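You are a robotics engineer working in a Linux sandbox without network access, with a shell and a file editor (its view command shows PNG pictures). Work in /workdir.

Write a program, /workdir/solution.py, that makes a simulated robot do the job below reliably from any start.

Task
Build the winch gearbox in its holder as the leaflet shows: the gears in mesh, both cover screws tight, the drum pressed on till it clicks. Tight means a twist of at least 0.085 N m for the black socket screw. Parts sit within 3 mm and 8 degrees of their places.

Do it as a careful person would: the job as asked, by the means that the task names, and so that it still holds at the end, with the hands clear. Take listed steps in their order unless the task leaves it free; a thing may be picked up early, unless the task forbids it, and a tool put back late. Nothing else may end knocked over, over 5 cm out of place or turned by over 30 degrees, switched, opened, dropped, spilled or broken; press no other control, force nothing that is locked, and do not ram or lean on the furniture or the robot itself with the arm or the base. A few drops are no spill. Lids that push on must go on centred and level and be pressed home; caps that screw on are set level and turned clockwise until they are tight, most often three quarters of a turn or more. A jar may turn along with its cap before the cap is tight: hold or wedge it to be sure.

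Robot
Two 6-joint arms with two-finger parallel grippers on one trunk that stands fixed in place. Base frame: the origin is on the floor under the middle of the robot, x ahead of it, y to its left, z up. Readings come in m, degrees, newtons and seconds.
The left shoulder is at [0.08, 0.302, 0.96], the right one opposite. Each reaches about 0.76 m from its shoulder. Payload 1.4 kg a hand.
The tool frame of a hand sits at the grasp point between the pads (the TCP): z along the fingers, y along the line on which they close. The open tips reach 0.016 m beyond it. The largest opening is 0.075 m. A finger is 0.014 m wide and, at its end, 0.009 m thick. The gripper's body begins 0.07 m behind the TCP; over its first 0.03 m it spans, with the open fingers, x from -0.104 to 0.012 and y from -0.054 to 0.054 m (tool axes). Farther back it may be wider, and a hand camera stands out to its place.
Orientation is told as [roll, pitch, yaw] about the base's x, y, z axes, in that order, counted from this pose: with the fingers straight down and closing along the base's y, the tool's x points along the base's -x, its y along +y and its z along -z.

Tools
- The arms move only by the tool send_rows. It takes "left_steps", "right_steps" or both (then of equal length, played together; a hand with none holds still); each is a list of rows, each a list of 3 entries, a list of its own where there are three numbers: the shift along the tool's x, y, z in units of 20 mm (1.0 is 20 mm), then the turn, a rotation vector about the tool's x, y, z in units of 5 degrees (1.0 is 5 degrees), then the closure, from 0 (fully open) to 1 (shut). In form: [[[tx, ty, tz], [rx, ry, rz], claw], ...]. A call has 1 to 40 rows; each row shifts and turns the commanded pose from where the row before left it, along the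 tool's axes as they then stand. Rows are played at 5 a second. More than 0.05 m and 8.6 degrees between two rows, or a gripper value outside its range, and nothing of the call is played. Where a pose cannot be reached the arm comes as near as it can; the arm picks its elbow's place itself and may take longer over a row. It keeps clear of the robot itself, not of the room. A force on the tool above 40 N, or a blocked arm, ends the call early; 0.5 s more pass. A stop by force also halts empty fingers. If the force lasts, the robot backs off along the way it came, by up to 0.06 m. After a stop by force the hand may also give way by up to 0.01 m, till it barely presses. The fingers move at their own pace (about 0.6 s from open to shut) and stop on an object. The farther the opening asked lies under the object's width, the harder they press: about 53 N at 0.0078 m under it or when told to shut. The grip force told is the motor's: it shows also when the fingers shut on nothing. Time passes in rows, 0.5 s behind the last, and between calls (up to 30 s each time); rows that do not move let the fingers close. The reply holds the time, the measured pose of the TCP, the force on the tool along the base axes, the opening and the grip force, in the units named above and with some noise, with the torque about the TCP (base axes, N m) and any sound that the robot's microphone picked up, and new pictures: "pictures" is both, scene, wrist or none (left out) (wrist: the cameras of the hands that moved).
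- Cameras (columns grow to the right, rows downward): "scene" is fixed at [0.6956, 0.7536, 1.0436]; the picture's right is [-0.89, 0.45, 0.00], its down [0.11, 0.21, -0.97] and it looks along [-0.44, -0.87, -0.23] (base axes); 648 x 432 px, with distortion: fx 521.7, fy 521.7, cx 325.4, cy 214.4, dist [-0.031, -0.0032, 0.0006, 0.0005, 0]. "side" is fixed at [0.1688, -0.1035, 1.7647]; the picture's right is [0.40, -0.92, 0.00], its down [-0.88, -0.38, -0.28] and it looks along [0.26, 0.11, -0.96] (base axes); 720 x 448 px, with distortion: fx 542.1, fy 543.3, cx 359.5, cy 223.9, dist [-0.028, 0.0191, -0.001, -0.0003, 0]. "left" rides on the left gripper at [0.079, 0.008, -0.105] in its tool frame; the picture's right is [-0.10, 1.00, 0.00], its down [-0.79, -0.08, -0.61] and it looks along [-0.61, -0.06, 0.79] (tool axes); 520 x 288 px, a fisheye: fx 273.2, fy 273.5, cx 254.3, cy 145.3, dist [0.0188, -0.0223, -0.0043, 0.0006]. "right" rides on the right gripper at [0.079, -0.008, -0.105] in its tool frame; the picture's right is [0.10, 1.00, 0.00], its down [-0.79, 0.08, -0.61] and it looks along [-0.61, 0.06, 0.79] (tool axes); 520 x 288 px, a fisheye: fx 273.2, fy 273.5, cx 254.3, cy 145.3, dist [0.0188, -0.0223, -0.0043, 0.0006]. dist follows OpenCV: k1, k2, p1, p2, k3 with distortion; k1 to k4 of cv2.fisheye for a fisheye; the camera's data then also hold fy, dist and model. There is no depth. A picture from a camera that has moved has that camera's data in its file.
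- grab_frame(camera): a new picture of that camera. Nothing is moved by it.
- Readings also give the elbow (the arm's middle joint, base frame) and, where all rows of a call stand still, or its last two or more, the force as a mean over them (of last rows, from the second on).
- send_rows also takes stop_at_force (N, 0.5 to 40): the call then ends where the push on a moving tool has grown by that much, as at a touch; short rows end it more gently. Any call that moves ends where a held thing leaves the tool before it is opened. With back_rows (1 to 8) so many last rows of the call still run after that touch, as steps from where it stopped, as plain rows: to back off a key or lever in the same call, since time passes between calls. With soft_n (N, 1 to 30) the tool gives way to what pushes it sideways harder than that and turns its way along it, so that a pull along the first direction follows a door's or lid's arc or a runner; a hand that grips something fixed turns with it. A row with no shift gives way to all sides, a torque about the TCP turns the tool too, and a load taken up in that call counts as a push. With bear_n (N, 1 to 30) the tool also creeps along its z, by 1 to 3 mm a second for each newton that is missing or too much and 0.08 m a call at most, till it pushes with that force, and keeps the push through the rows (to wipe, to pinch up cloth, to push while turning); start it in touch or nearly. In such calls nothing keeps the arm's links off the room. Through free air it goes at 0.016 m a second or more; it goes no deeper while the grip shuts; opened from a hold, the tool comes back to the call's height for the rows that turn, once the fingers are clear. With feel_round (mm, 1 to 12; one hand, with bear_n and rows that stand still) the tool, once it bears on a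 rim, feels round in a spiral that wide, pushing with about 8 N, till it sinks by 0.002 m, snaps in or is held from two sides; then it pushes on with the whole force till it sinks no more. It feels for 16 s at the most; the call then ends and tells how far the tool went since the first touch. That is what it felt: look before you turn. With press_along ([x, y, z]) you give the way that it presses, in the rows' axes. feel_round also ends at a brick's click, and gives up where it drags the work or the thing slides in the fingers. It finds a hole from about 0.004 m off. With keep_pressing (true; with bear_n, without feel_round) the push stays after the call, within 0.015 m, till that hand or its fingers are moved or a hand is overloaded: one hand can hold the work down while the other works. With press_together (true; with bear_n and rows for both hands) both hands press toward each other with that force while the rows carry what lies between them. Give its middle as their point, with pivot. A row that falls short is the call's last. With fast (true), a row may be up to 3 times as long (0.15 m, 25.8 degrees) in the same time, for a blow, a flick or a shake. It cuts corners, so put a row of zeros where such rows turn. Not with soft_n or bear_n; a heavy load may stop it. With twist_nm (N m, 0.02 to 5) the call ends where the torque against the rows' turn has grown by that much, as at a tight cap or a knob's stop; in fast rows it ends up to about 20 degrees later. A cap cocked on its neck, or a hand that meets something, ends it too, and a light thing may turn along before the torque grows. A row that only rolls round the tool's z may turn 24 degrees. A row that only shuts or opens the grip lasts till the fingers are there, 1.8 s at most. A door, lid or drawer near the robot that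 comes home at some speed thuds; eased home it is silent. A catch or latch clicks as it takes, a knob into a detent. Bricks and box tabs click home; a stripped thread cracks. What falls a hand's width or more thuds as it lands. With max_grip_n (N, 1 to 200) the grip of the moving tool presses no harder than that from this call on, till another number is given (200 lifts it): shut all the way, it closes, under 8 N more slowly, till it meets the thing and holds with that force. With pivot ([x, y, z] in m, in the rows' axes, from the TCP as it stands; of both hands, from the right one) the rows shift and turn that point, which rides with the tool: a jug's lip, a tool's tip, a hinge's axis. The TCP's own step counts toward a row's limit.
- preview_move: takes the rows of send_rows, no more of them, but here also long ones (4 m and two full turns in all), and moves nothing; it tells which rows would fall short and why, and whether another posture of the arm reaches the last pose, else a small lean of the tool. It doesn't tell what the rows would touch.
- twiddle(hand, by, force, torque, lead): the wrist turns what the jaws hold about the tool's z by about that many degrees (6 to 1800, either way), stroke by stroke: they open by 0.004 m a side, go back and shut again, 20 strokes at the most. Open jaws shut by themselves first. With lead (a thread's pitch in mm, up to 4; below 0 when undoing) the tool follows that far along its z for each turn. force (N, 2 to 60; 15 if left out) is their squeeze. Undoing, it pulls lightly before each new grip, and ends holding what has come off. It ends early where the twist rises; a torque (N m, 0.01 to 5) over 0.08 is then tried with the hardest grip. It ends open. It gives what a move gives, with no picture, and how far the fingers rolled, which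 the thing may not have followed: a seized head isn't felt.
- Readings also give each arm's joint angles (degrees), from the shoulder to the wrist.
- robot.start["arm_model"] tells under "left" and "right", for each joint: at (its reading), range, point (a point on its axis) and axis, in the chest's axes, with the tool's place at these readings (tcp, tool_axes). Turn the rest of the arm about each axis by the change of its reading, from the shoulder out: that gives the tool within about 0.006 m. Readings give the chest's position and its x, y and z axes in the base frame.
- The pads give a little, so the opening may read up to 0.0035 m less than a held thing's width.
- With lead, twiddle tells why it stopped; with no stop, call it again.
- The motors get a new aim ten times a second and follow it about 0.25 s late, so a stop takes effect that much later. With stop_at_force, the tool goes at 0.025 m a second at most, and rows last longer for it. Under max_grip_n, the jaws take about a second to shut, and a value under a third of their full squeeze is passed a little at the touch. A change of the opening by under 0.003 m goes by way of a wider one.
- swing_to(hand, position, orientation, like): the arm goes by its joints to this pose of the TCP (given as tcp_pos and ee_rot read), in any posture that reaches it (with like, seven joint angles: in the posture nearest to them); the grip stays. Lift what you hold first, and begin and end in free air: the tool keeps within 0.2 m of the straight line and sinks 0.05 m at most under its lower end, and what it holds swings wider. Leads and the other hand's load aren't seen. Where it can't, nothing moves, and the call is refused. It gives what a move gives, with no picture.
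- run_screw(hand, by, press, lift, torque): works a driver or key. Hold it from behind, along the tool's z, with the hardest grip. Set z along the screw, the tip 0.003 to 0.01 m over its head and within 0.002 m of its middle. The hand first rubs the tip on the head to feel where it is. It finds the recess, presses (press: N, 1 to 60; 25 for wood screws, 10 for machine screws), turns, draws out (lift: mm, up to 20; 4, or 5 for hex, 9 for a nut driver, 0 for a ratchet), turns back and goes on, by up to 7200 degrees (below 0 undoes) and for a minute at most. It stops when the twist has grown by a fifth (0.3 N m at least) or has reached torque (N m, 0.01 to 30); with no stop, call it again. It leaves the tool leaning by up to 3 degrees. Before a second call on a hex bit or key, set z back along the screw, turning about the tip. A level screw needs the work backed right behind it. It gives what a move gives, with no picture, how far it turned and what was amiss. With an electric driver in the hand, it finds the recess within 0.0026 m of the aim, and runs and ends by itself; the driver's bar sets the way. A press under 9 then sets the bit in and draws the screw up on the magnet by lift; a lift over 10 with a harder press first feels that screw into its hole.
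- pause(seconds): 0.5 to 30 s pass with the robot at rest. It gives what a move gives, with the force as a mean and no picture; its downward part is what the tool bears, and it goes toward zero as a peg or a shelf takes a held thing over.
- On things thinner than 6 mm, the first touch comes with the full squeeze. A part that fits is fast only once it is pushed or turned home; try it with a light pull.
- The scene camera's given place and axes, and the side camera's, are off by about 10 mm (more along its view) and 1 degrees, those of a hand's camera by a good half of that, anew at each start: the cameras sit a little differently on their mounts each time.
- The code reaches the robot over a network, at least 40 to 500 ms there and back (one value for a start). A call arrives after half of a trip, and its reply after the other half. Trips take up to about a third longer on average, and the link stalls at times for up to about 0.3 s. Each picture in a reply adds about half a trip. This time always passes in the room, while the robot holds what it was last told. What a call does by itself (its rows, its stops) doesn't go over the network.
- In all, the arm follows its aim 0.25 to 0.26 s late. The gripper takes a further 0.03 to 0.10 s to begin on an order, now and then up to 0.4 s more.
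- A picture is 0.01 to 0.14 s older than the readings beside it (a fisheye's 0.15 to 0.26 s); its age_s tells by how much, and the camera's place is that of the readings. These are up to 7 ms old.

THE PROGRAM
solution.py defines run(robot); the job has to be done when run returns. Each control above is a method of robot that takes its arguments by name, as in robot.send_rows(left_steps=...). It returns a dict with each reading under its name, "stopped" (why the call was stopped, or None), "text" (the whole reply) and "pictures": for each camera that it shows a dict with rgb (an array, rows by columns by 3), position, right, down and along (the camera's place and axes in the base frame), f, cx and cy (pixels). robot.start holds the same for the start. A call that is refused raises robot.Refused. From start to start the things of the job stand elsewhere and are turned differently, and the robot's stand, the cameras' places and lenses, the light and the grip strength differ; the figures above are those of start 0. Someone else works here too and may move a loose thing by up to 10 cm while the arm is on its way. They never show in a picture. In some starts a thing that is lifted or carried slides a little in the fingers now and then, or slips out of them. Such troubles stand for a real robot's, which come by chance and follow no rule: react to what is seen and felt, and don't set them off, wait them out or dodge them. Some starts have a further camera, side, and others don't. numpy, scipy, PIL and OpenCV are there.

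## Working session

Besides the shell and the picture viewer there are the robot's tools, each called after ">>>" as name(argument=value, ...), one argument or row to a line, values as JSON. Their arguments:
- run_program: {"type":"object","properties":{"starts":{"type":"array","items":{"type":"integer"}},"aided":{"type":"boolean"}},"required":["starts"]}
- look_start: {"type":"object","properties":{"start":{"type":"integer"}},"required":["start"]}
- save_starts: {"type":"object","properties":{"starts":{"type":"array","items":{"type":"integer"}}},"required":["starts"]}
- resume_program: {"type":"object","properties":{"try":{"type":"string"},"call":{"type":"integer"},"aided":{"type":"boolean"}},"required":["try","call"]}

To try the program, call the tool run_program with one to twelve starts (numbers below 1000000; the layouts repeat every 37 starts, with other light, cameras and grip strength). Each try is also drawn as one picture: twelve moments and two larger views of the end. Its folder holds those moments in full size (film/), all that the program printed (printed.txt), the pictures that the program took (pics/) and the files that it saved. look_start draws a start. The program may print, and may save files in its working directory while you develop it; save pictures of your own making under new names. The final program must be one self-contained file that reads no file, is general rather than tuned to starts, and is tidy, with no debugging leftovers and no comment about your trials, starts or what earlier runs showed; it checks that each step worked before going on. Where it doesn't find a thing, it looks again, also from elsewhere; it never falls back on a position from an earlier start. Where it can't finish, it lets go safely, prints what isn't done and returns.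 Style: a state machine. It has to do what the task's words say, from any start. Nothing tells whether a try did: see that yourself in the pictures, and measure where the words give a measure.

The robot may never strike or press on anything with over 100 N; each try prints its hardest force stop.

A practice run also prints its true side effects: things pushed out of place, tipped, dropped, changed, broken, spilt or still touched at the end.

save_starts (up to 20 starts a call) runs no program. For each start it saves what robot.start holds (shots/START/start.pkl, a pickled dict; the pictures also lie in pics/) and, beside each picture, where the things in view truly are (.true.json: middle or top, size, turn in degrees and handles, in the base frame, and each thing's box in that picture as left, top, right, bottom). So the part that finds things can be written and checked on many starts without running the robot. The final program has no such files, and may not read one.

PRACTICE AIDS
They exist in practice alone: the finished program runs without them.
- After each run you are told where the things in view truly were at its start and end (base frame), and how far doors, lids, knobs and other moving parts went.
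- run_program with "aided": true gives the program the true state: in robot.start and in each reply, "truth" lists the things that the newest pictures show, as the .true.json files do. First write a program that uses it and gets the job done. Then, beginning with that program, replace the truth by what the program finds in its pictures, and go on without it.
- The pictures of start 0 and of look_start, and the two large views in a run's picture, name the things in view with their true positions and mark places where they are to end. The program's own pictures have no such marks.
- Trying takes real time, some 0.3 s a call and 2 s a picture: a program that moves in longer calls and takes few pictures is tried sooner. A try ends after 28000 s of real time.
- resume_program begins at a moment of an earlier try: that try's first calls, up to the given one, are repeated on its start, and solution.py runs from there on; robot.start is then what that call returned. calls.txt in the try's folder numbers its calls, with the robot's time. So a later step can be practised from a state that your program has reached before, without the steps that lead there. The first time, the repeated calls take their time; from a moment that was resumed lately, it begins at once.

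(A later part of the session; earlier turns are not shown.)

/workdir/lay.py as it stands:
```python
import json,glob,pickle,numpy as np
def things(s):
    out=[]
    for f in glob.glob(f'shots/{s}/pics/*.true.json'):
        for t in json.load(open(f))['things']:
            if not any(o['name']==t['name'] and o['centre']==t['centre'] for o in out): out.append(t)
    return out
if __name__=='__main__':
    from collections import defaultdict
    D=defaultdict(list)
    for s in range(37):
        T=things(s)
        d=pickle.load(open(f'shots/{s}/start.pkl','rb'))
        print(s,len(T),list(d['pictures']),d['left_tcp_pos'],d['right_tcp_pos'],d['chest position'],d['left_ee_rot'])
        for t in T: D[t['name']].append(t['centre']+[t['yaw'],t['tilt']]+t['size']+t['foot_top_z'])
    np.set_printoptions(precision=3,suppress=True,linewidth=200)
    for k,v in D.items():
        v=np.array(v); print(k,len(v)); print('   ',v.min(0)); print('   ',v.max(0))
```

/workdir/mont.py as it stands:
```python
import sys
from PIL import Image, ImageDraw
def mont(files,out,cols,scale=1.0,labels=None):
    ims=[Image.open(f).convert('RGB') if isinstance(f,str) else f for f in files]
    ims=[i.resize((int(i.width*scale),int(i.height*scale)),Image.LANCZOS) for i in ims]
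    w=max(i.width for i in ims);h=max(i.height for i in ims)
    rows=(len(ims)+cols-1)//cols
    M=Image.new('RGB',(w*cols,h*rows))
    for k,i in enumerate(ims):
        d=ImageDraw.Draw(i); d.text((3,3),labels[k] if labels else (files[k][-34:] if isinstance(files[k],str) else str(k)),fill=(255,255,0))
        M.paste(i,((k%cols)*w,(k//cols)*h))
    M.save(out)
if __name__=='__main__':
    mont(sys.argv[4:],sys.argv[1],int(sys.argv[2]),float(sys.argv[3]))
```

```bash
cd /workdir; sed -i "s/\[t\['yaw'\],t\['tilt'\]\]/[t.get('yaw',0),t.get('tilt',0)]/; s/t\['foot_top_z'\]/t.get('foot_top_z',[0,0])/; s/t\['size'\]/t.get('size',[0,0,0])/" lay.py; python3 lay.py; python3 -c "
from lay import *
for t in things(4): print(t)"
```

```text
0 16 ['scene', 'right', 'left', 'side'] [0.3397, 0.3402, 0.9638] [0.2986, -0.3963, 0.9625] [-0.0001, 0.0001, 0.9599] [-0.1, -0.3, -0.3]
1 16 ['scene', 'right', 'left', 'side'] [0.2649, 0.4531, 1.0143] [0.3451, -0.1911, 0.964] [0.0, 0.0, 0.96] [0.6, 0.1, 0.2]
2 16 ['scene', 'right', 'left', 'side'] [0.3315, 0.2151, 0.9639] [0.2665, -0.0641, 0.9637] [0.0, -0.0001, 0.96] [-0.6, -0.4, -0.2]
3 16 ['scene', 'right', 'left', 'side'] [0.3489, 0.2655, 0.9639] [0.272, -0.036, 0.9638] [-0.0002, -0.0001, 0.9601] [0.0, -0.1, -0.2]
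4 16 ['scene', 'right', 'left', 'side'] [0.2744, 0.4453, 0.9638] [0.3349, -0.2086, 0.9639] [0.0, 0.0, 0.9601] [0.3, 0.2, 0.2]
5 16 ['scene', 'right', 'left', 'side'] [0.2876, 0.272, 0.9639] [0.2993, -0.3947, 0.9607] [-0.0002, -0.0001, 0.9602] [0.4, 0.0, -0.1]
6 16 ['scene', 'right', 'left', 'side'] [0.281, 0.4291, 0.961] [0.3516, -0.1776, 0.9644] [0.0001, -0.0, 0.96] [0.3, 0.2, 0.3]
7 16 ['scene', 'right', 'left', 'side'] [0.3473, 0.1905, 0.9637] [0.3042, -0.1377, 0.9871] [-0.0, 0.0, 0.9601] [0.1, -0.4, -0.3]
8 16 ['scene', 'right', 'left', 'side'] [0.3256, 0.2258, 0.9638] [0.2712, -0.0308, 0.9643] [0.0002, -0.0, 0.9601] [0.4, -0.3, -0.1]
9 16 ['scene', 'right', 'left', 'side'] [0.2782, 0.4325, 0.9616] [0.324, -0.227, 1.0299] [0.0001, -0.0, 0.9599] [0.4, 0.3, 0.2]
10 16 ['scene', 'right', 'left', 'side'] [0.308, 0.2488, 0.9637] [0.2722, -0.0292, 0.9853] [-0.0001, -0.0002, 0.9601] [0.2, -0.3, -0.3]
11 16 ['scene', 'right', 'left', 'side'] [0.3181, 0.2356, 0.9638] [0.3237, -0.0852, 0.964] [0.0, 0.0001, 0.9599] [0.1, -0.3, -0.2]
12 16 ['scene', 'right', 'left', 'side'] [0.2509, 0.4717, 0.9618] [0.2702, -0.4528, 0.9623] [0.0002, 0.0001, 0.9601] [0.4, 0.3, 0.3]
13 16 ['scene', 'right', 'left', 'side'] [0.2531, 0.4708, 0.9635] [0.3099, -0.1241, 0.9642] [0.0001, 0.0, 0.9602] [0.6, 0.2, 0.3]
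14 16 ['scene', 'right', 'left', 'side'] [0.2936, 0.2654, 1.0202] [0.2684, -0.056, 0.9859] [0.0001, -0.0002, 0.96] [0.1, -0.2, -0.2]
15 16 ['scene', 'right', 'left', 'side'] [0.2576, 0.0945, 1.0002] [0.3475, -0.1873, 0.9641] [0.0, 0.0, 0.9601] [0.0, -0.4, -0.2]
16 16 ['scene', 'right', 'left', 'side'] [0.2349, 0.4878, 1.0089] [0.2628, -0.0797, 1.0091] [-0.0002, -0.0, 0.96] [0.5, 0.2, 0.1]
17 16 ['scene', 'right', 'left', 'side'] [0.3199, 0.095, 0.9643] [0.2585, -0.4654, 0.9636] [-0.0001, 0.0001, 0.96] [-0.5, 0.0, -0.2]
18 16 ['scene', 'right', 'left', 'side'] [0.2963, 0.1516, 1.0237] [0.2807, -0.4385, 0.9632] [-0.0, 0.0, 0.9599] [-0.2, 0.4, -0.3]
19 16 ['scene', 'right', 'left', 'side'] [0.2525, 0.4727, 0.9629] [0.3224, -0.0918, 0.9641] [0.0001, 0.0001, 0.9601] [0.5, 0.1, 0.2]
20 16 ['scene', 'right', 'left', 'side'] [0.2379, 0.4856, 0.9629] [0.3156, -0.1091, 0.9643] [0.0002, -0.0, 0.9601] [0.6, 0.2, 0.2]
21 16 ['scene', 'right', 'left', 'side'] [0.2409, 0.4831, 1.0121] [0.269, -0.0541, 0.9642] [-0.0, 0.0003, 0.96] [0.6, 0.1, 0.3]
22 16 ['scene', 'right', 'left', 'side'] [0.3166, 0.2372, 0.9639] [0.2625, -0.075, 0.9848] [0.0002, -0.0001, 0.9601] [0.2, -0.1, -0.3]
23 16 ['scene', 'right', 'left', 'side'] [0.319, 0.2319, 1.0172] [0.2891, -0.4198, 0.9665] [0.0001, 0.0001, 0.96] [-0.5, -0.1, -0.2]
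24 16 ['scene', 'right', 'left', 'side'] [0.3273, 0.2211, 0.9636] [0.2725, -0.0159, 0.9642] [-0.0, -0.0, 0.96] [-0.2, -0.1, -0.1]
25 16 ['scene', 'right', 'left', 'side'] [0.2752, 0.3203, 0.9839] [0.2719, -0.0241, 0.9643] [-0.0001, -0.0, 0.9601] [0.5, 0.0, -0.3]
26 16 ['scene', 'right', 'left', 'side'] [0.3332, 0.2131, 0.9903] [0.2606, -0.0853, 0.9989] [-0.0001, -0.0, 0.96] [0.1, -0.2, -0.3]
27 16 ['scene', 'right', 'left', 'side'] [0.2948, 0.4015, 0.961] [0.3712, -0.2429, 0.9638] [-0.0, 0.0, 0.9601] [0.4, 0.5, 0.2]
28 16 ['scene', 'right', 'left', 'side'] [0.2834, 0.2766, 0.9635] [0.3026, -0.3905, 0.9625] [-0.0001, -0.0, 0.9598] [0.3, -0.2, -0.1]
29 16 ['scene', 'right', 'left', 'side'] [0.2937, 0.1617, 1.0072] [0.2614, -0.0819, 1.0004] [-0.0, 0.0001, 0.9599] [0.2, -0.3, -0.2]
30 16 ['scene', 'right', 'left', 'side'] [0.3463, 0.2351, 0.964] [0.2683, -0.0571, 1.0069] [-0.0, -0.0, 0.96] [0.1, -0.3, -0.3]
31 16 ['scene', 'right', 'left', 'side'] [0.3191, 0.2343, 0.9985] [0.2905, -0.411, 0.9898] [0.0002, 0.0, 0.9599] [0.3, -0.2, -0.2]
32 16 ['scene', 'right', 'left', 'side'] [0.3024, 0.1412, 1.0245] [0.324, -0.081, 0.9644] [-0.0002, -0.0001, 0.9601] [-0.4, 0.0, -0.3]
33 16 ['scene', 'right', 'left', 'side'] [0.3029, 0.1387, 0.9642] [0.2613, -0.0794, 0.9853] [-0.0001, -0.0001, 0.9601] [0.0, 0.3, -0.3]
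34 16 ['scene', 'right', 'left', 'side'] [0.2761, 0.2814, 1.0095] [0.272, -0.0325, 0.9639] [0.0001, -0.0001, 0.9602] [0.1, 0.4, -0.2]
35 16 ['scene', 'right', 'left', 'side'] [0.2888, 0.1669, 1.0165] [0.3219, -0.0901, 0.9643] [-0.0001, 0.0, 0.9599] [-0.3, 0.1, -0.2]
36 16 ['scene', 'right', 'left', 'side'] [0.2983, 0.1495, 1.0107] [0.3239, -0.082, 0.9643] [0.0002, -0.0, 0.96] [-0.5, 0.0, -0.3]
bronze bush 111
    [   0.205   -0.228    0.747 -180.       0.       0.017    0.017    0.014    0.74     0.753]
    [  0.711   0.398   0.747 180.      0.      0.017   0.017   0.014   0.74    0.753]
short steel shaft 74
    [   0.406    0.026    0.769 -111.       0.       0.006    0.006    0.043    0.748    0.791]
    [  0.682   0.329   0.769 -69.      0.      0.006   0.006   0.043   0.748   0.791]
long steel shaft 37
    [   0.396   -0.008    0.777 -111.       0.       0.006    0.006    0.058    0.748    0.806]
    [  0.684   0.264   0.777 -69.      0.      0.006   0.006   0.058   0.748   0.806]
black spacer 37
    [   0.201   -0.192    0.744 -173.       0.       0.011    0.011    0.009    0.74     0.749]
    [  0.613   0.417   0.744 163.      0.      0.011   0.011   0.009   0.74    0.749]
orange double gear 37
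    [   0.183   -0.319    0.749 -172.       0.       0.047    0.048    0.018    0.74     0.758]
    [  0.568   0.218   0.749 180.      0.      0.047   0.048   0.018   0.74    0.758]
white pinion 37
    [   0.206   -0.193    0.749 -178.       0.       0.018    0.017    0.018    0.74     0.758]
    [  0.662   0.362   0.749 173.      0.      0.018   0.017   0.018   0.74    0.758]
blue output gear 37
    [   0.204   -0.299    0.744 -176.       0.       0.047    0.048    0.009    0.74     0.749]
    [  0.66    0.148   0.744 177.      0.      0.047   0.048   0.009   0.74    0.749]
clear gearbox cover 37
    [   0.343   -0.279    0.753 -124.       0.       0.132    0.054    0.006    0.75     0.756]
    [  0.683  -0.006   0.753 -53.      0.      0.132   0.054   0.006   0.75    0.756]
black socket screw 74
    [   0.216   -0.286    0.744 -180.       0.       0.01     0.01     0.016    0.736    0.752]
    [  0.637   0.336   0.764 176.     76.      0.01    0.01    0.016   0.756   0.772]
red winch drum 37
    [   0.184   -0.285    0.751 -147.       0.       0.03     0.03     0.022    0.74     0.762]
    [  0.675   0.207   0.751 171.      0.      0.03    0.03    0.022   0.74    0.762]
address label 14
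    [  0.396   0.29    0.815 -90.      0.      0.05    0.076   0.      0.815   0.816]
    [  0.596   0.49    0.815 -90.      0.      0.05    0.076   0.      0.815   0.816]
label feeder 2
    [  0.491   0.39    0.777 -90.      0.      0.12    0.118   0.075   0.74    0.815]
    [  0.541   0.44    0.777 -90.      0.      0.12    0.118   0.075   0.74    0.815]
cover rest 4
    [   0.343   -0.158    0.745 -124.       0.       0.094    0.06     0.01     0.74     0.75 ]
    [  0.476  -0.065   0.745 -90.      0.      0.094   0.06    0.01    0.74    0.75 ]
purple gearbox case 26
    [  0.28   -0.1     0.763 -90.      0.      0.132   0.054   0.038   0.744   0.782]
    [  0.48    0.1     0.763 -90.      0.      0.132   0.054   0.038   0.744   0.782]
teal mailer right front ear 3
    [0.311 0.599 0.741 0.    0.    0.    0.    0.    0.    0.   ]
    [0.362 0.6   0.741 0.    0.    0.    0.    0.    0.    0.   ]
teal mailer right inner wall 8
    [0.338 0.434 0.741 0.    0.    0.    0.    0.    0.    0.   ]
    [0.438 0.584 0.741 0.    0.    0.    0.    0.    0.    0.   ]
red-handled hex key 14
    [   0.366   -0.059    0.789 -107.       0.       0.016    0.068    0.09     0.744    0.834]
    [  0.581   0.166   0.789 -69.      0.      0.016   0.068   0.09    0.744   0.834]
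teal mailer right wall top 2
    [0.338 0.463 0.741 0.    0.    0.    0.    0.    0.    0.   ]
    [0.338 0.463 0.741 0.    0.    0.    0.    0.    0.    0.   ]
drilled parts block 1
    [  0.41    0.241   0.752 -91.      0.      0.208   0.052   0.024   0.74    0.764]
    [  0.41    0.241   0.752 -91.      0.      0.208   0.052   0.024   0.74    0.764]
{'name': 'bronze bush', 'centre': [0.607, 0.184, 0.747], 'size': [0.017, 0.017, 0.014], 'yaw': -150.0, 'tilt': 0, 'foot_top_z': [0.74, 0.753], 'box': [437, 269, 444, 277]}
{'name': 'short steel shaft', 'centre': [0.524, 0.174, 0.769], 'size': [0.006, 0.006, 0.043], 'yaw': -86.0, 'tilt': 0, 'foot_top_z': [0.748, 0.791]}
{'name': 'bronze bush', 'centre': [0.5, 0.226, 0.747], 'size': [0.017, 0.017, 0.014], 'yaw': 59.0, 'tilt': 0, 'foot_top_z': [0.74, 0.753], 'box': [430, 221, 437, 228]}
{'name': 'short steel shaft', 'centre': [0.526, 0.14, 0.769], 'size': [0.006, 0.006, 0.043], 'yaw': -86.0, 'tilt': 0, 'foot_top_z': [0.748, 0.791]}
{'name': 'bronze bush', 'centre': [0.622, -0.011, 0.747], 'size': [0.017, 0.017, 0.014], 'yaw': -15.0, 'tilt': 0, 'foot_top_z': [0.74, 0.753], 'box': [362, 314, 370, 322]}
{'name': 'long steel shaft', 'centre': [0.528, 0.106, 0.777], 'size': [0.006, 0.006, 0.058], 'yaw': -86.0, 'tilt': 0, 'foot_top_z': [0.748, 0.806]}
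{'name': 'black spacer', 'centre': [0.507, -0.097, 0.744], 'size': [0.011, 0.011, 0.009], 'yaw': 67.0, 'tilt': 0, 'foot_top_z': [0.74, 0.749]}
{'name': 'orange double gear', 'centre': [0.349, -0.015, 0.749], 'size': [0.047, 0.048, 0.018], 'yaw': -124.0, 'tilt': 0, 'foot_top_z': [0.74, 0.758], 'box': [302, 204, 323, 224]}
{'name': 'white pinion', 'centre': [0.434, 0.203, 0.749], 'size': [0.018, 0.017, 0.018], 'yaw': -37.0, 'tilt': 0, 'foot_top_z': [0.74, 0.758], 'box': [408, 202, 415, 209]}
{'name': 'blue output gear', 'centre': [0.437, -0.211, 0.744], 'size': [0.047, 0.048, 0.009], 'yaw': -78.0, 'tilt': 0, 'foot_top_z': [0.74, 0.749], 'box': [240, 274, 261, 295]}
{'name': 'clear gearbox cover', 'centre': [0.618, -0.112, 0.753], 'size': [0.132, 0.054, 0.006], 'yaw': -93.0, 'tilt': 0, 'foot_top_z': [0.75, 0.756], 'box': [292, 313, 356, 360]}
{'name': 'black socket screw', 'centre': [0.409, -0.107, 0.748], 'size': [0.01, 0.01, 0.016], 'yaw': -75.0, 'tilt': 0, 'foot_top_z': [0.74, 0.756]}
{'name': 'black socket screw', 'centre': [0.489, -0.271, 0.748], 'size': [0.01, 0.01, 0.016], 'yaw': 30.0, 'tilt': 0, 'foot_top_z': [0.74, 0.756]}
{'name': 'red winch drum', 'centre': [0.351, -0.116, 0.751], 'size': [0.03, 0.03, 0.022], 'yaw': -39.0, 'tilt': 0, 'foot_top_z': [0.74, 0.762], 'box': [265, 225, 280, 240]}
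{'name': 'teal mailer right front ear', 'centre': [0.362, 0.599, 0.741], 'handles': [[0.365, 0.583, 0.741]], 'moves': 'turns', 'axis': [-1.0, 0.0, 0.0], 'pivot': [0.36, 0.622, 0.741], 'now': -0.0, 'shut_open': [90.0, 0.0], 'box': [528, 101, 551, 125]}
{'name': 'teal mailer right inner wall', 'centre': [0.438, 0.534, 0.741], 'handles': [[0.438, 0.515, 0.741]], 'moves': 'turns', 'axis': [-1.0, 0.0, 0.0], 'pivot': [0.438, 0.56, 0.741], 'now': -0.0, 'shut_open': [90.0, 0.0], 'box': [513, 129, 552, 170]}
```

```bash
cd /workdir; cat > lay2.py <<'E'
from lay import *
import cv2
col={'bronze bush':(0,160,220),'short steel shaft':(120,120,120),'long steel shaft':(60,60,60),'black spacer':(255,0,255),'orange double gear':(0,100,255),'white pinion':(200,200,0),'blue output gear':(255,0,0),'clear gearbox cover':(200,150,100),'black socket screw':(0,0,0),'red winch drum':(0,0,255),'label feeder':(50,50,50),'address label':(150,150,150),'purple gearbox case':(200,0,130),'red-handled hex key':(0,0,200),'drilled parts block':(80,150,200)}
ims=[]
for s in range(37):
    im=np.full((230,330,3),255,np.uint8)
    P=lambda x,y:(int(180-y*380),int(290-x*380))
    for x in (0.2,0.4,0.6): cv2.line(im,P(x,-.4),P(x,.5),(220,220,220))
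    for y in (-.3,0,.3): cv2.line(im,P(0.1,y),P(.8,y),(220,220,220))
    for t in things(s):
        if t['name'] not in col: continue
        c=t['centre'];sz=t['size'];a=np.radians(t['yaw'])
        if sz[0]<0.05 and 'key' not in t['name']: cv2.circle(im,P(*c[:2]),max(2,int(sz[0]*190)),col[t['name']],-1)
        else:
            u=np.array([np.cos(a),np.sin(a)])*sz[0]/2;v=np.array([-np.sin(a),np.cos(a)])*sz[1]/2
            cv2.polylines(im,[np.array([P(*(np.array(c[:2])+i*u+j*v)) for i,j in((1,1),(1,-1),(-1,-1),(-1,1))])],True,col[t['name']])
        if t['tilt'] or ('screw' in t['name'] and abs(c[2]-.748)>.0015): print(s,t)
        if 'case' in t['name']: print(s,c,t['yaw'])
    cv2.putText(im,str(s),(5,20),0,0.6,(0,0,0)); cv2.rectangle(im,(0,0),(329,229),(0,0,0))
    ims.append(im)
ims+=[ims[0]*0]*5
cv2.imwrite('v/a.png',np.vstack([np.hstack(ims[i*6:i*6+6]) for i in range(7)]))
E
python3 lay2.py
```

```text
1 [0.38, 0.0, 0.763] -90.0
2 [0.33, -0.05, 0.763] -90.0
3 [0.38, 0.05, 0.763] -90.0
6 [0.33, -0.1, 0.763] -90.0
8 [0.28, 0.05, 0.763] -90.0
10 [0.33, 0.05, 0.763] -90.0
11 [0.38, 0.05, 0.763] -90.0
13 {'name': 'black socket screw', 'centre': [0.375, 0.097, 0.744], 'size': [0.01, 0.01, 0.016], 'yaw': 84.0, 'tilt': 75, 'foot_top_z': [0.736, 0.752], 'box': [307, 273, 316, 281]}
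13 [0.33, 0.0, 0.763] -90.0
14 [0.38, 0.05, 0.763] -90.0
15 [0.38, -0.05, 0.763] -90.0
16 [0.38, 0.05, 0.763] -90.0
17 [0.43, -0.1, 0.763] -90.0
18 [0.48, -0.05, 0.763] -90.0
19 [0.38, 0.0, 0.763] -90.0
21 [0.38, 0.0, 0.763] -90.0
22 [0.43, 0.05, 0.763] -90.0
23 {'name': 'black socket screw', 'centre': [0.528, 0.196, 0.744], 'size': [0.01, 0.01, 0.016], 'yaw': -85.0, 'tilt': 76, 'foot_top_z': [0.736, 0.752], 'box': [205, 172, 210, 180]}
23 [0.38, 0.0, 0.763] -90.0
24 [0.33, 0.05, 0.763] -90.0
25 [0.48, 0.1, 0.763] -90.0
26 [0.38, 0.0, 0.763] -90.0
27 {'name': 'black socket screw', 'centre': [0.508, -0.162, 0.764], 'size': [0.01, 0.01, 0.016], 'yaw': -51.0, 'tilt': 0, 'foot_top_z': [0.756, 0.772]}
29 [0.33, 0.0, 0.763] -90.0
30 [0.38, 0.0, 0.763] -90.0
32 [0.33, 0.05, 0.763] -90.0
33 [0.38, 0.0, 0.763] -90.0
34 [0.28, 0.05, 0.763] -90.0
36 [0.38, -0.05, 0.763] -90.0
```

View /workdir/v/a.png

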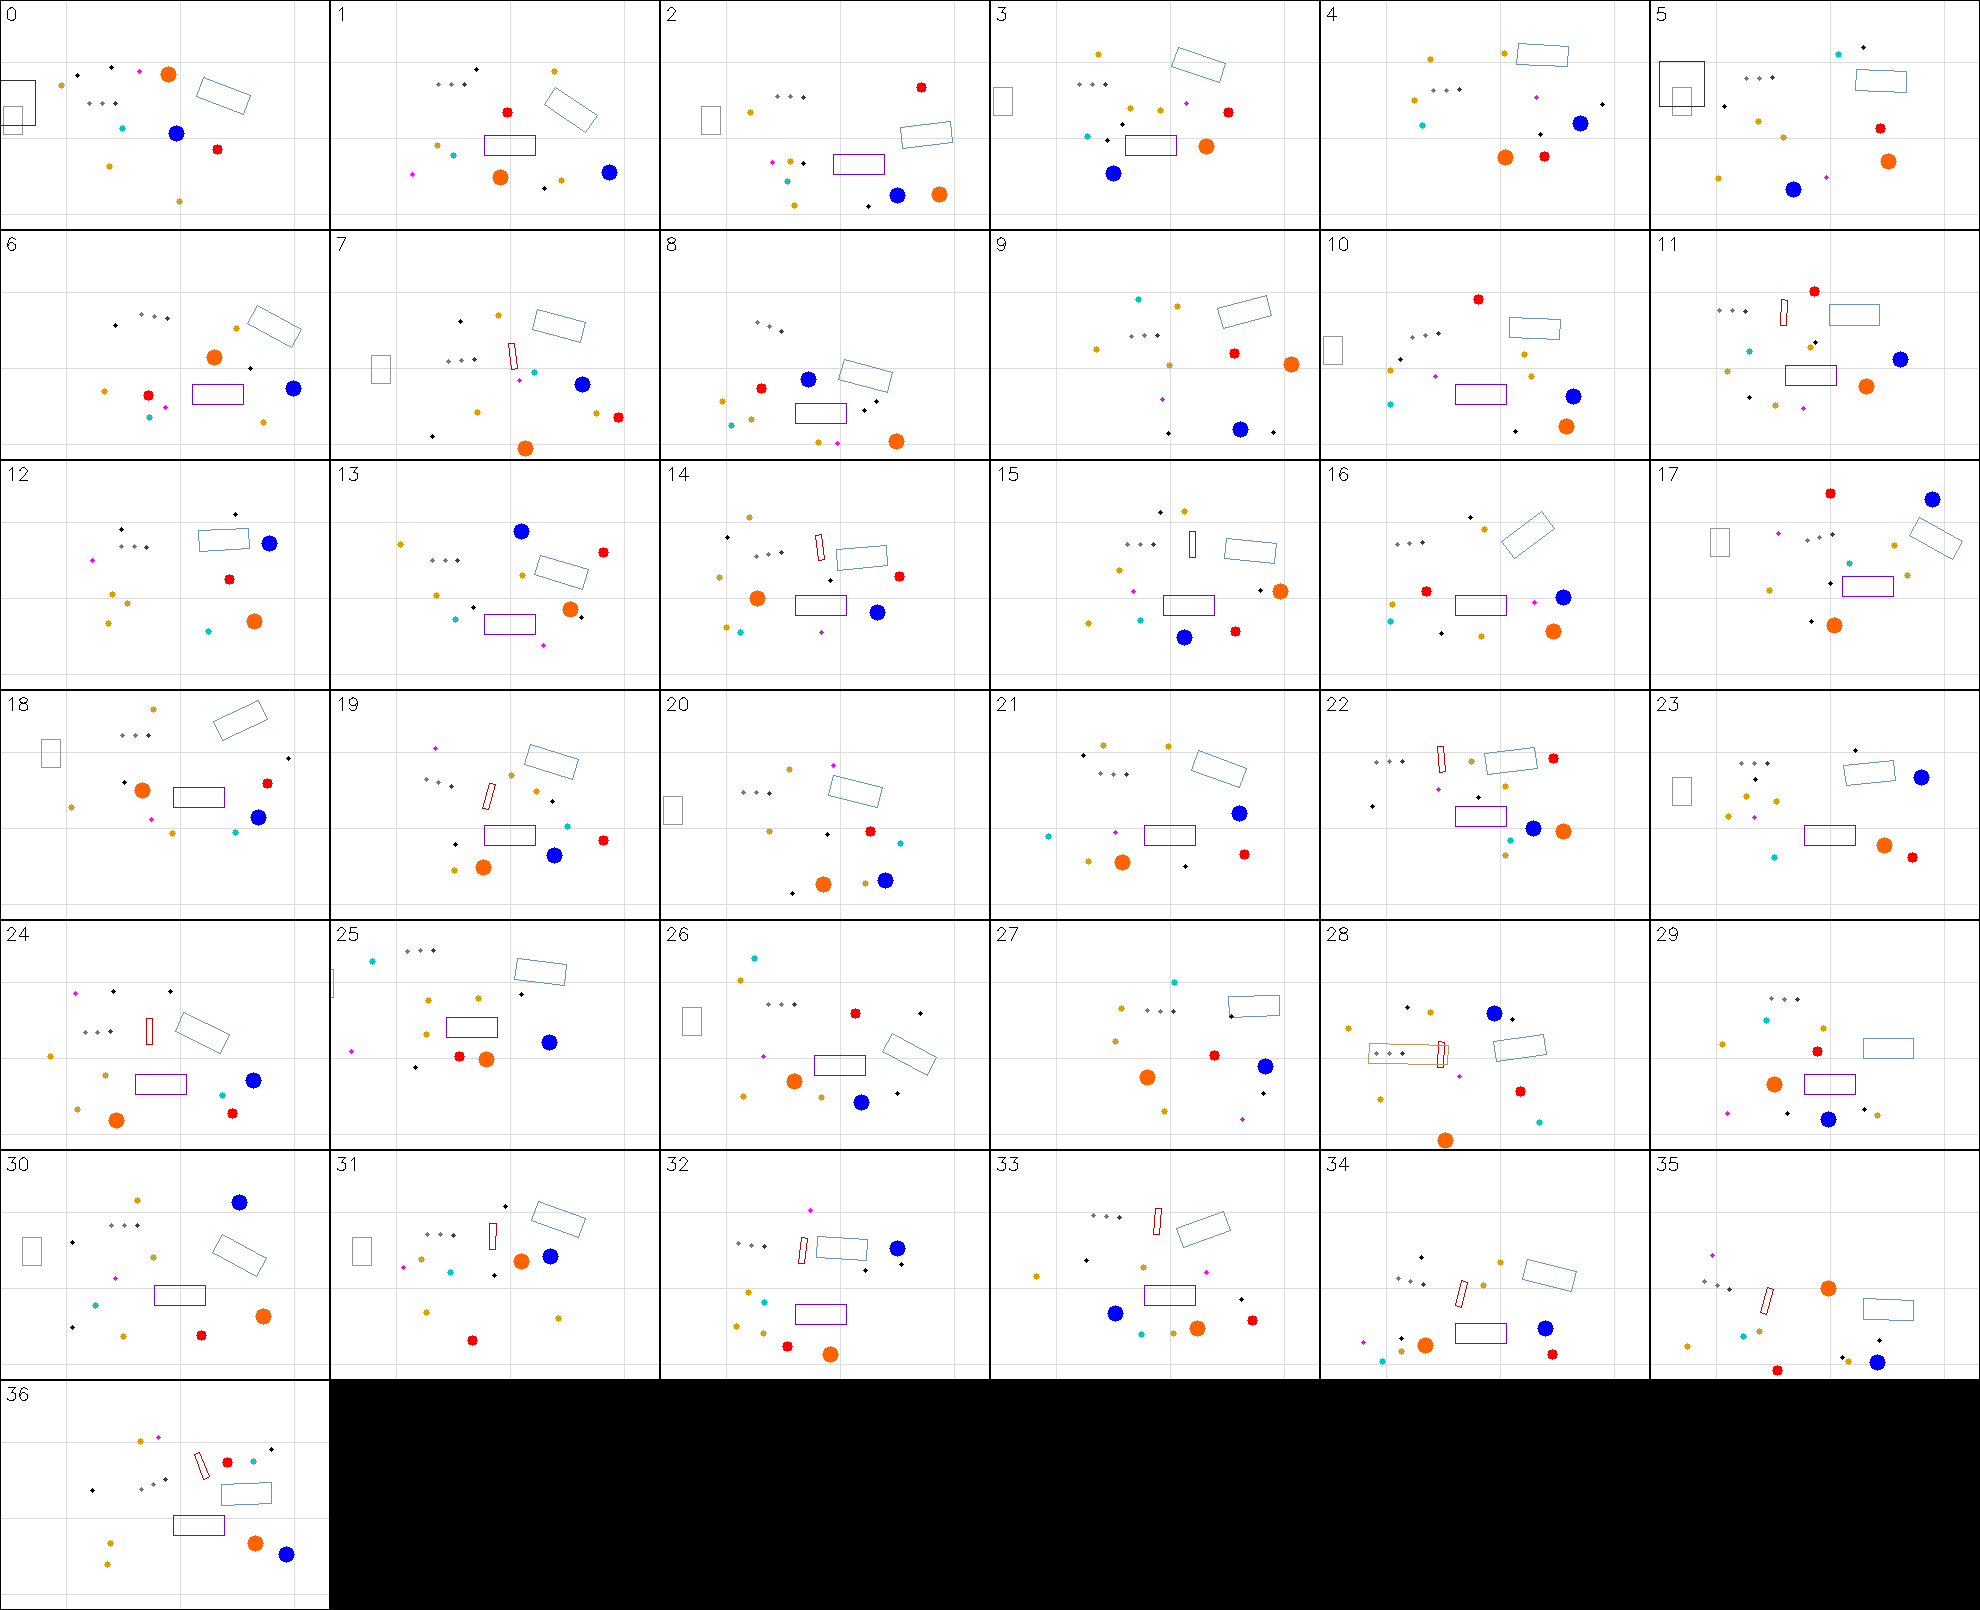

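```bash
cd /workdir
cat > base.py <<'E'
import numpy as np, pickle, time, cv2
from scipy.spatial.transform import Rotation as Rot
R0=np.diag([-1.,1,-1])
def rpy(r,p,y): return Rot.from_euler('xyz',[r,p,y],degrees=True).as_matrix()@R0
class Rec:
    def __init__(s,robot):
        s.r=robot; s.log=[('start',{},robot.start)]; s.last=robot.start; s.Refused=robot.Refused; s.start=robot.start
    def __getattr__(s,n):
        def f(**k):
            t0=time.time()
            o=getattr(s.r,n)(**k); s.log.append((n,k,o))
            if 'left_tcp_pos' in o or 'right_tcp_pos' in o: s.last={**s.last,**o}
            o['wall']=time.time()-t0
            return o
        return f
    def save(s): pickle.dump(s.log,open('log.pkl','wb'))
def pose(o,h): return np.array(o[h+'_tcp_pos']),rpy(*o[h+'_ee_rot'])
def rows(p0,R0_,p1,R1,claw,step=0.04,ang=8,n=None):
    rv=Rot.from_matrix(R0_.T@R1).as_rotvec()
    n=n or max(1,int(np.ceil(max(np.linalg.norm(p1-p0)/step,np.degrees(np.linalg.norm(rv))/ang))))
    out=[]
    for i in range(n):
        R=R0_@Rot.from_rotvec(rv*i/n).as_matrix()
        out.append([list(map(float,R.T@(p1-p0)/n/0.02)),list(map(float,np.degrees(rv)/n/5)),claw])
    return out
def go(r,h,p,R,claw=0,pictures='none',**k):
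    p0,R0_=pose(r.last,h)
    o=r.send_rows(**{h+'_steps':rows(p0,R0_,np.array(p),R,claw)},pictures=pictures,**k)
    print(h,'to',np.round(p,4),'at',o[h+'_tcp_pos'],o[h+'_ee_rot'],o[h+'_wrist_force'],o['stopped'],'t',o['t'],'wall %.1f'%o['wall'])
    return o
E
cat > exp.py <<'E'
def run(robot):
    r=Rec(robot)
    try:
        o=go(r,'left',[0.5,0.2,0.95],rpy(0,-20,0),pictures='wrist')
        print(o['text']); print(o.keys())
        for y in (0.2,0.1,0.0):
            for z,x in ((0.95,0.62),(0.87,0.58)):
                go(r,'left',[x,y,z],rpy(0,-20,0))
                o=r.grab_frame(camera='left')
        print(o['text']); print(o.keys())
        go(r,'left',[0.45,0.2,0.9],rpy(0,0,0),pictures='wrist')
        go(r,'left',[0.33,0.05,0.9],rpy(0,0,0),pictures='wrist')
        go(r,'left',[0.33,0.05,0.82],rpy(0,0,0),pictures='wrist')
        go(r,'left',[0.33,0.05,0.82],rpy(0,0,0),pictures='wrist')
        go(r,'left',[0.33,0.05,0.82],rpy(0,0,0),claw=1,pictures='wrist')
        o=r.pause(seconds=1); print(o['text'])
        o=r.grab_frame(camera='left')
        print(o.get('truth'))
    finally: r.save()
E
cat base.py exp.py > solution.py
```

```text
(no output)
```

>>> run_program(
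  starts=[0],
  aided=true,
)

```text
start 0: the program ran to its end; ended at 25 s after 20 calls; force stops 0; side effects: none; picture: runs/003_start0/film.png
truly, at the start (base frame, m): bronze bush middle [0.326, 0.185, 0.747], turned 90.0 degrees; short steel shaft middle [0.49, 0.239, 0.769], turned -90.0 degrees; bronze bush middle [0.232, 0.001, 0.747], turned -10.0 degrees; short steel shaft middle [0.49, 0.205, 0.769], turned -90.0 degrees; bronze bush middle [0.537, 0.311, 0.747], turned 48.0 degrees; long steel shaft middle [0.49, 0.171, 0.777], turned -90.0 degrees; black spacer middle [0.575, 0.107, 0.744], turned 117.0 degrees; orange double gear middle [0.568, 0.03, 0.749], turned 2.0 degrees; white pinion middle [0.426, 0.151, 0.749], turned -76.0 degrees; blue output gear middle [0.411, 0.008, 0.744], turned -174.0 degrees; clear gearbox cover middle [0.51, -0.115, 0.753], turned -111.0 degrees; black socket screw middle [0.585, 0.181, 0.748], turned -102.0 degrees; black socket screw middle [0.565, 0.271, 0.748], turned -16.0 degrees; red winch drum middle [0.371, -0.098, 0.751], turned -134.0 degrees; address label middle [0.446, 0.44, 0.815], turned -90.0 degrees; label feeder middle [0.491, 0.44, 0.777], turned -90.0 degrees
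truly, at the end (base frame, m): bronze bush middle [0.326, 0.185, 0.747], turned 90.0 degrees; short steel shaft middle [0.49, 0.239, 0.769], turned -90.0 degrees; bronze bush middle [0.232, 0.001, 0.747], turned -10.0 degrees; short steel shaft middle [0.49, 0.205, 0.769], turned -90.0 degrees; bronze bush middle [0.537, 0.311, 0.747], turned 48.0 degrees; long steel shaft middle [0.49, 0.171, 0.777], turned -90.0 degrees; black spacer middle [0.575, 0.107, 0.744], turned 117.0 degrees; orange double gear middle [0.568, 0.03, 0.749], turned 2.0 degrees; white pinion middle [0.426, 0.151, 0.749], turned -76.0 degrees; blue output gear middle [0.411, 0.008, 0.744], turned -174.0 degrees; clear gearbox cover middle [0.51, -0.115, 0.753], turned -111.0 degrees; black socket screw middle [0.585, 0.181, 0.748], turned -102.0 degrees; black socket screw middle [0.565, 0.271, 0.748], turned -16.0 degrees; red winch drum middle [0.371, -0.098, 0.751], turned -134.0 degrees; purple gearbox case middle [0.33, 0.05, 0.763], turned -90.0 degrees; red-handled hex key middle [0.49, 0.069, 0.789], turned -90.0 degrees
]
right_elbow: [0.1025, -0.3124, 1.2242]
chest position: [-0.0001, 0.0001, 0.9599]
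chest axes: [[1.0, 0.0, 0.0], [0.0, 1.0, 0.0], [0.0, 0.0, 1.0]]
[{'name': 'bronze bush', 'centre': [0.326, 0.185, 0.747], 'size': [0.017, 0.017, 0.014], 'yaw': 90.0, 'tilt': 0, 'foot_top_z': [0.74, 0.753]}, {'name': 'short steel shaft', 'centre': [0.49, 0.239, 0.769], 'size': [0.006, 0.006, 0.043], 'yaw': -90.0, 'tilt': 0, 'foot_top_z': [0.748, 0.791]}, {'name': 'bronze bush', 'centre': [0.232, 0.001, 0.747], 'size': [0.017, 0.017, 0.014], 'yaw': -10.0, 'tilt': 0, 'foot_top_z': [0.74, 0.753]}, {'name': 'short steel shaft', 'centre': [0.49, 0.205, 0.769], 'size': [0.006, 0.006, 0.043], 'yaw': -90.0, 'tilt': 0, 'foot_top_z': [0.748, 0.791]}, {'name': 'bronze bush', 'centre': [0.537, 0.311, 0.747], 'size': [0.017, 0.017, 0.014], 'yaw': 48.0, 'tilt': 0, 'foot_top_z': [0.74, 0.753]}, {'name': 'long steel shaft', 'centre': [0.49, 0.171, 0.777], 'size': [0.006, 0.006, 0.058], 'yaw': -90.0, 'tilt': 0, 'foot_top_z': [0.748, 0.806]}, {'name': 'black spacer', 'centre': [0.575, 0.107, 0.744], 'size': [0.011, 0.011, 0.009], 'yaw': 117.0, 'tilt': 0, 'foot_top_z': [0.74, 0.749]}, {'name': 'orange double gear', 'centre': [0.568, 0.03, 0.749], 'size': [0.047, 0.048, 0.018], 'yaw': 2.0, 'tilt': 0, 'foot_top_z': [0.74, 0.758]}, {'name': 'white pinion', 'centre': [0.426, 0.151, 0.749], 'size': [0.018, 0.017, 0.018], 'yaw': -76.0, 'tilt': 0, 'foot_top_z': [0.74, 0.758]}, {'name': 'blue output gear', 'centre': [0.411, 0.008, 0.744], 'size': [0.047, 0.048, 0.009], 'yaw': -174.0, 'tilt': 0, 'foot_top_z': [0.74, 0.749]}, {'name': 'clear gearbox cover', 'centre': [0.51, -0.115, 0.753], 'size': [0.132, 0.054, 0.006], 'yaw': -111.0, 'tilt': 0, 'foot_top_z': [0.75, 0.756]}, {'name': 'black socket screw', 'centre': [0.585, 0.181, 0.748], 'size': [0.01, 0.01, 0.016], 'yaw': -102.0, 'tilt': 0, 'foot_top_z':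 [0.74, 0.756]}, {'name': 'black socket screw', 'centre': [0.565, 0.271, 0.748], 'size': [0.01, 0.01, 0.016], 'yaw': -16.0, 'tilt': 0, 'foot_top_z': [0.74, 0.756]}, {'name': 'red winch drum', 'centre': [0.371, -0.098, 0.751], 'size': [0.03, 0.03, 0.022], 'yaw': -134.0, 'tilt': 0, 'foot_top_z': [0.74, 0.762]}, {'name': 'purple gearbox case', 'centre': [0.33, 0.05, 0.763], 'size': [0.132, 0.054, 0.038], 'yaw': -90.0, 'tilt': 0, 'foot_top_z': [0.744, 0.782]}, {'name': 'red-handled hex key', 'centre': [0.49, 0.069, 0.789], 'size': [0.016, 0.068, 0.09], 'yaw': -90.0, 'tilt': 0, 'foot_top_z': [0.744, 0.834]}]
```

```bash
cd /workdir; ls -R runs/003_start0 | head -70; cut -c1-220 runs/003_start0/printed.txt | head -70; cat runs/003_start0/calls.txt | cut -c1-200 | head
```

```text
runs/003_start0:
calls.txt
film
film.png
log.pkl
pics
printed.txt
solution.py

runs/003_start0/film:
00_0s.png
01_0s.png
02_6s.png
03_6s.png
04_12s.png
05_12s.png
06_18s.png
07_18s.png
08_25s.png
09_25s.png
10_25s.png
11_25s.png

runs/003_start0/pics:
000_left.json
000_left.png
000_right.json
000_right.png
000_scene.json
000_scene.png
000_side.json
000_side.png
001_left.json
001_left.png
003_left.json
003_left.png
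006_left.json
006_left.png
008_left.json
008_left.png
010_left.json
010_left.png
013_left.json
013_left.png
015_left.json
015_left.png
016_left.json
016_left.png
017_left.json
017_left.png
019_left.json
019_left.png
020_left.json
020_left.png
021_left.json
021_left.png
024_left.json
024_left.png
left to [0.5  0.2  0.95] at [0.4991, 0.1994, 0.9511] [-0.3, -19.8, -0.4] [-6.1, 1.3, -1.9] None t 2.0 wall 3.4
t: 2.0
left_tcp_pos: [0.4991, 0.1994, 0.9511]
left_ee_rot: [-0.3, -19.8, -0.4]
left_wrist_force: [-6.1, 1.3, -1.9]
left_wrist_torque: [-0.02, 0.0, -0.04]
left_gripper_width: 0.0751
left_gripper_force: 0.0
left_joint angles: [13.2, 31.7, 0.0, 70.3, 58.6, 94.1, 12.1]
left_elbow: [0.2139, 0.2649, 1.1844]
right_tcp_pos: [0.2986, -0.3964, 0.9625]
right_ee_rot: [-0.5, 0.3, -0.2]
right_wrist_force: [-1.0, 1.0, 1.0]
right_wrist_torque: [0.04, 0.01, -0.03]
right_gripper_width: 0.0752
right_gripper_force: 0.1
right_joint angles: [-18.5, 6.0, 0.0, 102.3, 71.8, 90.6, -18.3]
right_elbow: [0.1025, -0.3124, 1.2242]
left joints allow a turn about the tool's z of: [130.0, -100.0]
chest position: [-0.0001, 0.0001, 0.9599]
chest axes: [[1.0, 0.0, 0.0], [0.0, 1.0, 0.0], [0.0, 0.0, 1.0]]
dict_keys(['stopped', 'text', 't', 'left_tcp_pos', 'left_ee_rot', 'left_wrist_force', 'left_wrist_torque', 'left_gripper_width', 'left_gripper_force', 'left_joint angles', 'left_elbow', 'right_tcp_pos', 'right_ee_rot', '
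left to [0.62 0.2  0.95] at [0.5761, 0.1992, 0.9532] [-0.2, -21.4, 0.7] [-3.8, 1.0, -0.6] None t 3.7 wall 1.3
left to [0.58 0.2  0.87] at [0.5698, 0.2026, 0.8623] [0.8, -17.6, -0.2] [8.3, -1.0, 0.1] None t 5.9 wall 1.2
left to [0.62 0.1  0.95] at [0.5917, 0.1689, 0.8993] [-0.5, -20.9, -0.5] [-3.2, 0.2, 0.8] None t 7.8 wall 1.0
left to [0.58 0.1  0.87] at [0.5751, 0.1193, 0.8718] [0.3, -18.8, -0.4] [0.6, 0.1, 0.5] None t 9.8 wall 1.2
left to [0.62 0.   0.95] at [0.5703, 0.1199, 0.8659] [0.8, -17.3, -0.6] [1.6, -0.8, -2.2] None t 11.6 wall 0.9
left to [0.58 0.   0.87] at [0.5692, 0.1174, 0.8653] [0.9, -17.3, -0.5] [1.3, 0.1, -2.5] None t 13.4 wall 0.8
taken
dict_keys(['stopped', 'text', 'taken', 'truth', 'pictures', 'wall'])
left to [0.45 0.2  0.9 ] at [0.4552, 0.1976, 0.899] [-0.3, -1.7, 0.7] [6.0, -1.1, -0.2] None t 15.7 wall 2.5
left to [0.33 0.05 0.9 ] at [0.3287, 0.0505, 0.9012] [-0.2, 0.0, -0.4] [4.5, -2.7, 0.3] None t 17.8 wall 2.6
left to [0.33 0.05 0.82] at [0.3293, 0.0497, 0.823] [-0.3, -0.1, -0.3] [0.9, -1.0, 1.3] None t 19.5 wall 2.6
left to [0.33 0.05 0.82] at [0.3301, 0.0505, 0.8185] [0.3, 0.3, 0.1] [-4.7, 3.1, -0.4] None t 20.8 wall 2.4
left to [0.33 0.05 0.82] at [0.329, 0.0508, 0.8184] [0.1, -0.1, 0.1] [3.2, -2.5, -1.2] None t 22.6 wall 2.7
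t: 24.7
left_tcp_pos: [0.3289, 0.0508, 0.8184]
left_ee_rot: [0.1, -0.1, 0.1]
left_wrist_force: [2.5, -1.8, -0.5]
left_mean force: [2.44, -1.71, -0.98]
left_wrist_torque: [0.04, 0.05, 0.01]
left_gripper_width: 0.0001
left_gripper_force: 38.2
left_joint angles: [38.6, 36.1, 0.0, 94.7, 49.2, 90.1, 38.6]
left_elbow: [0.1984, 0.1927, 1.1741]
right_tcp_pos: [0.2987, -0.3964, 0.9625]
right_ee_rot: [-0.5, 0.3, -0.2]
right_wrist_force: [-0.2, -0.2, -0.5]
right_mean force: [-0.18, -0.38, -0.17]
right_wrist_torque: [0.01, -0.01, -0.03]
right_gripper_width: 0.0752
right_gripper_force: 0.2
right_joint angles: [-18.5, 6.0, 0.0, 102.3, 71.8, 90.6, -18.3]
right_elbow: [0.1025, -0.3124, 1.2242]
chest position: [-0.0001, 0.0001, 0.9599]
chest axes: [[1.0, 0.0, 0.0], [0.0, 1.0, 0.0], [0.0, 0.0, 1.0]]
[{'name': 'bronze bush', 'centre': [0.326, 0.185, 0.747], 'size': [0.017, 0.017, 0.014], 'yaw': 90.0, 'tilt': 0, 'foot_top_z': [0.74, 0.753]}, {'name': 'short steel shaft', 'centre': [0.49, 0.239, 0.769], 'size': [0.006,
1 2.0 s send_rows
2 3.7 s send_rows
3 4.2 s grab_frame
4 5.9 s send_rows
5 6.2 s grab_frame
6 7.8 s send_rows
7 8.3 s grab_frame
8 9.8 s send_rows
9 10.3 s grab_frame
10 11.6 s send_rows
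```

```bash
cd /workdir; python3 mont.py v/a.png 2 1.9 runs/003_start0/pics/0{01,03,06,08,10,13}_left.png; python3 mont.py v/b.png 2 1.9 runs/003_start0/pics/0{16,17,19,24}_left.png; python3 -c "
import pickle
L=pickle.load(open('runs/003_start0/log.pkl','rb'))
for i in (2,6,8,10): print(i,L[i][2]['text'][:900]); print()
" | grep -v '^right'
```

```text
2 t: 3.7
left_tcp_pos: [0.5761, 0.1992, 0.9532]
left_ee_rot: [-0.2, -21.4, 0.7]
left_wrist_force: [-3.8, 1.0, -0.6]
left_wrist_torque: [-0.01, -0.02, 0.06]
left_gripper_width: 0.0751
left_gripper_force: 0.1
left_joint angles: [11.4, 60.3, 0.0, 19.5, 79.2, 94.2, 11.4]
left_elbow: [0.3045, 0.2515, 1.0907]
left hand out of reach, approached as far as the arm can: row 3 (row 3: the arm can't take that pose from this posture; short by 0.018 m and 0.0 degrees)
left joints allow a turn about the tool's z of: [130.0, -110.0]
chest position: [-0.0001, 0.0001, 0.9599]
chest axes: [[1.0, 0.0, 0.0], [0.

6 t: 7.8
left_tcp_pos: [0.5917, 0.1689, 0.8993]
left_ee_rot: [-0.5, -20.9, -0.5]
left_wrist_force: [-3.2, 0.2, 0.8]
left_wrist_torque: [-0.07, -0.05, -0.02]
left_gripper_width: 0.0751
left_gripper_force: 0.1
left_joint angles: [14.2, 67.9, 0.0, 17.3, 74.3, 94.4, 12.8]
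left_elbow: [0.3141, 0.2334, 1.0593]
left hand out of reach, approached as far as the arm can: row 2 (row 2: the arm can't take that pose from this posture; short by 0.028 m and 0.0 degrees)
left joints allow a turn about the tool's z of: [40.0, -10.0]
chest position: [-0.0001, 0.0001, 0.9599]
chest axes: [[1.0, 0.0, 0.0], [0.

8 t: 9.8
left_tcp_pos: [0.5751, 0.1193, 0.8718]
left_ee_rot: [0.3, -18.8, -0.4]
left_wrist_force: [0.6, 0.1, 0.5]
left_wrist_torque: [-0.01, 0.03, -0.07]
left_gripper_width: 0.0751
left_gripper_force: 0.0
left_joint angles: [19.8, 71.0, 0.0, 17.2, 74.2, 96.4, 18.5]
left_elbow: [0.3147, 0.2063, 1.0445]
left hand out of reach, approached as far as the arm can: row 2 (row 2: the arm can't take that pose from this posture; short by 0.019 m and 0.0 degrees)
left joints allow a turn about the tool's z of: [0.0, -100.0]
chest position: [-0.0001, 0.0001, 0.9599]
chest axes: [[1.0, 0.0, 0.0], [0.0

10 t: 11.6
left_tcp_pos: [0.5703, 0.1199, 0.8659]
left_ee_rot: [0.8, -17.3, -0.6]
left_wrist_force: [1.6, -0.8, -2.2]
left_wrist_torque: [-0.04, 0.06, -0.02]
left_gripper_width: 0.0751
left_gripper_force: 0.0
left_joint angles: [20.0, 72.6, 0.0, 15.0, 76.2, 96.5, 18.6]
left_elbow: [0.3174, 0.2071, 1.0365]
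left hand out of reach, approached as far as the arm can: row 1 (row 1: the arm can't take that pose from this posture; short by 0.037 m and 0.0 degrees)
left joints allow a turn about the tool's z of: [0.0, -100.0]
chest position: [-0.0001, 0.0001, 0.9599]
chest axes: [[1.0, 0.0, 0.0], [0.
```

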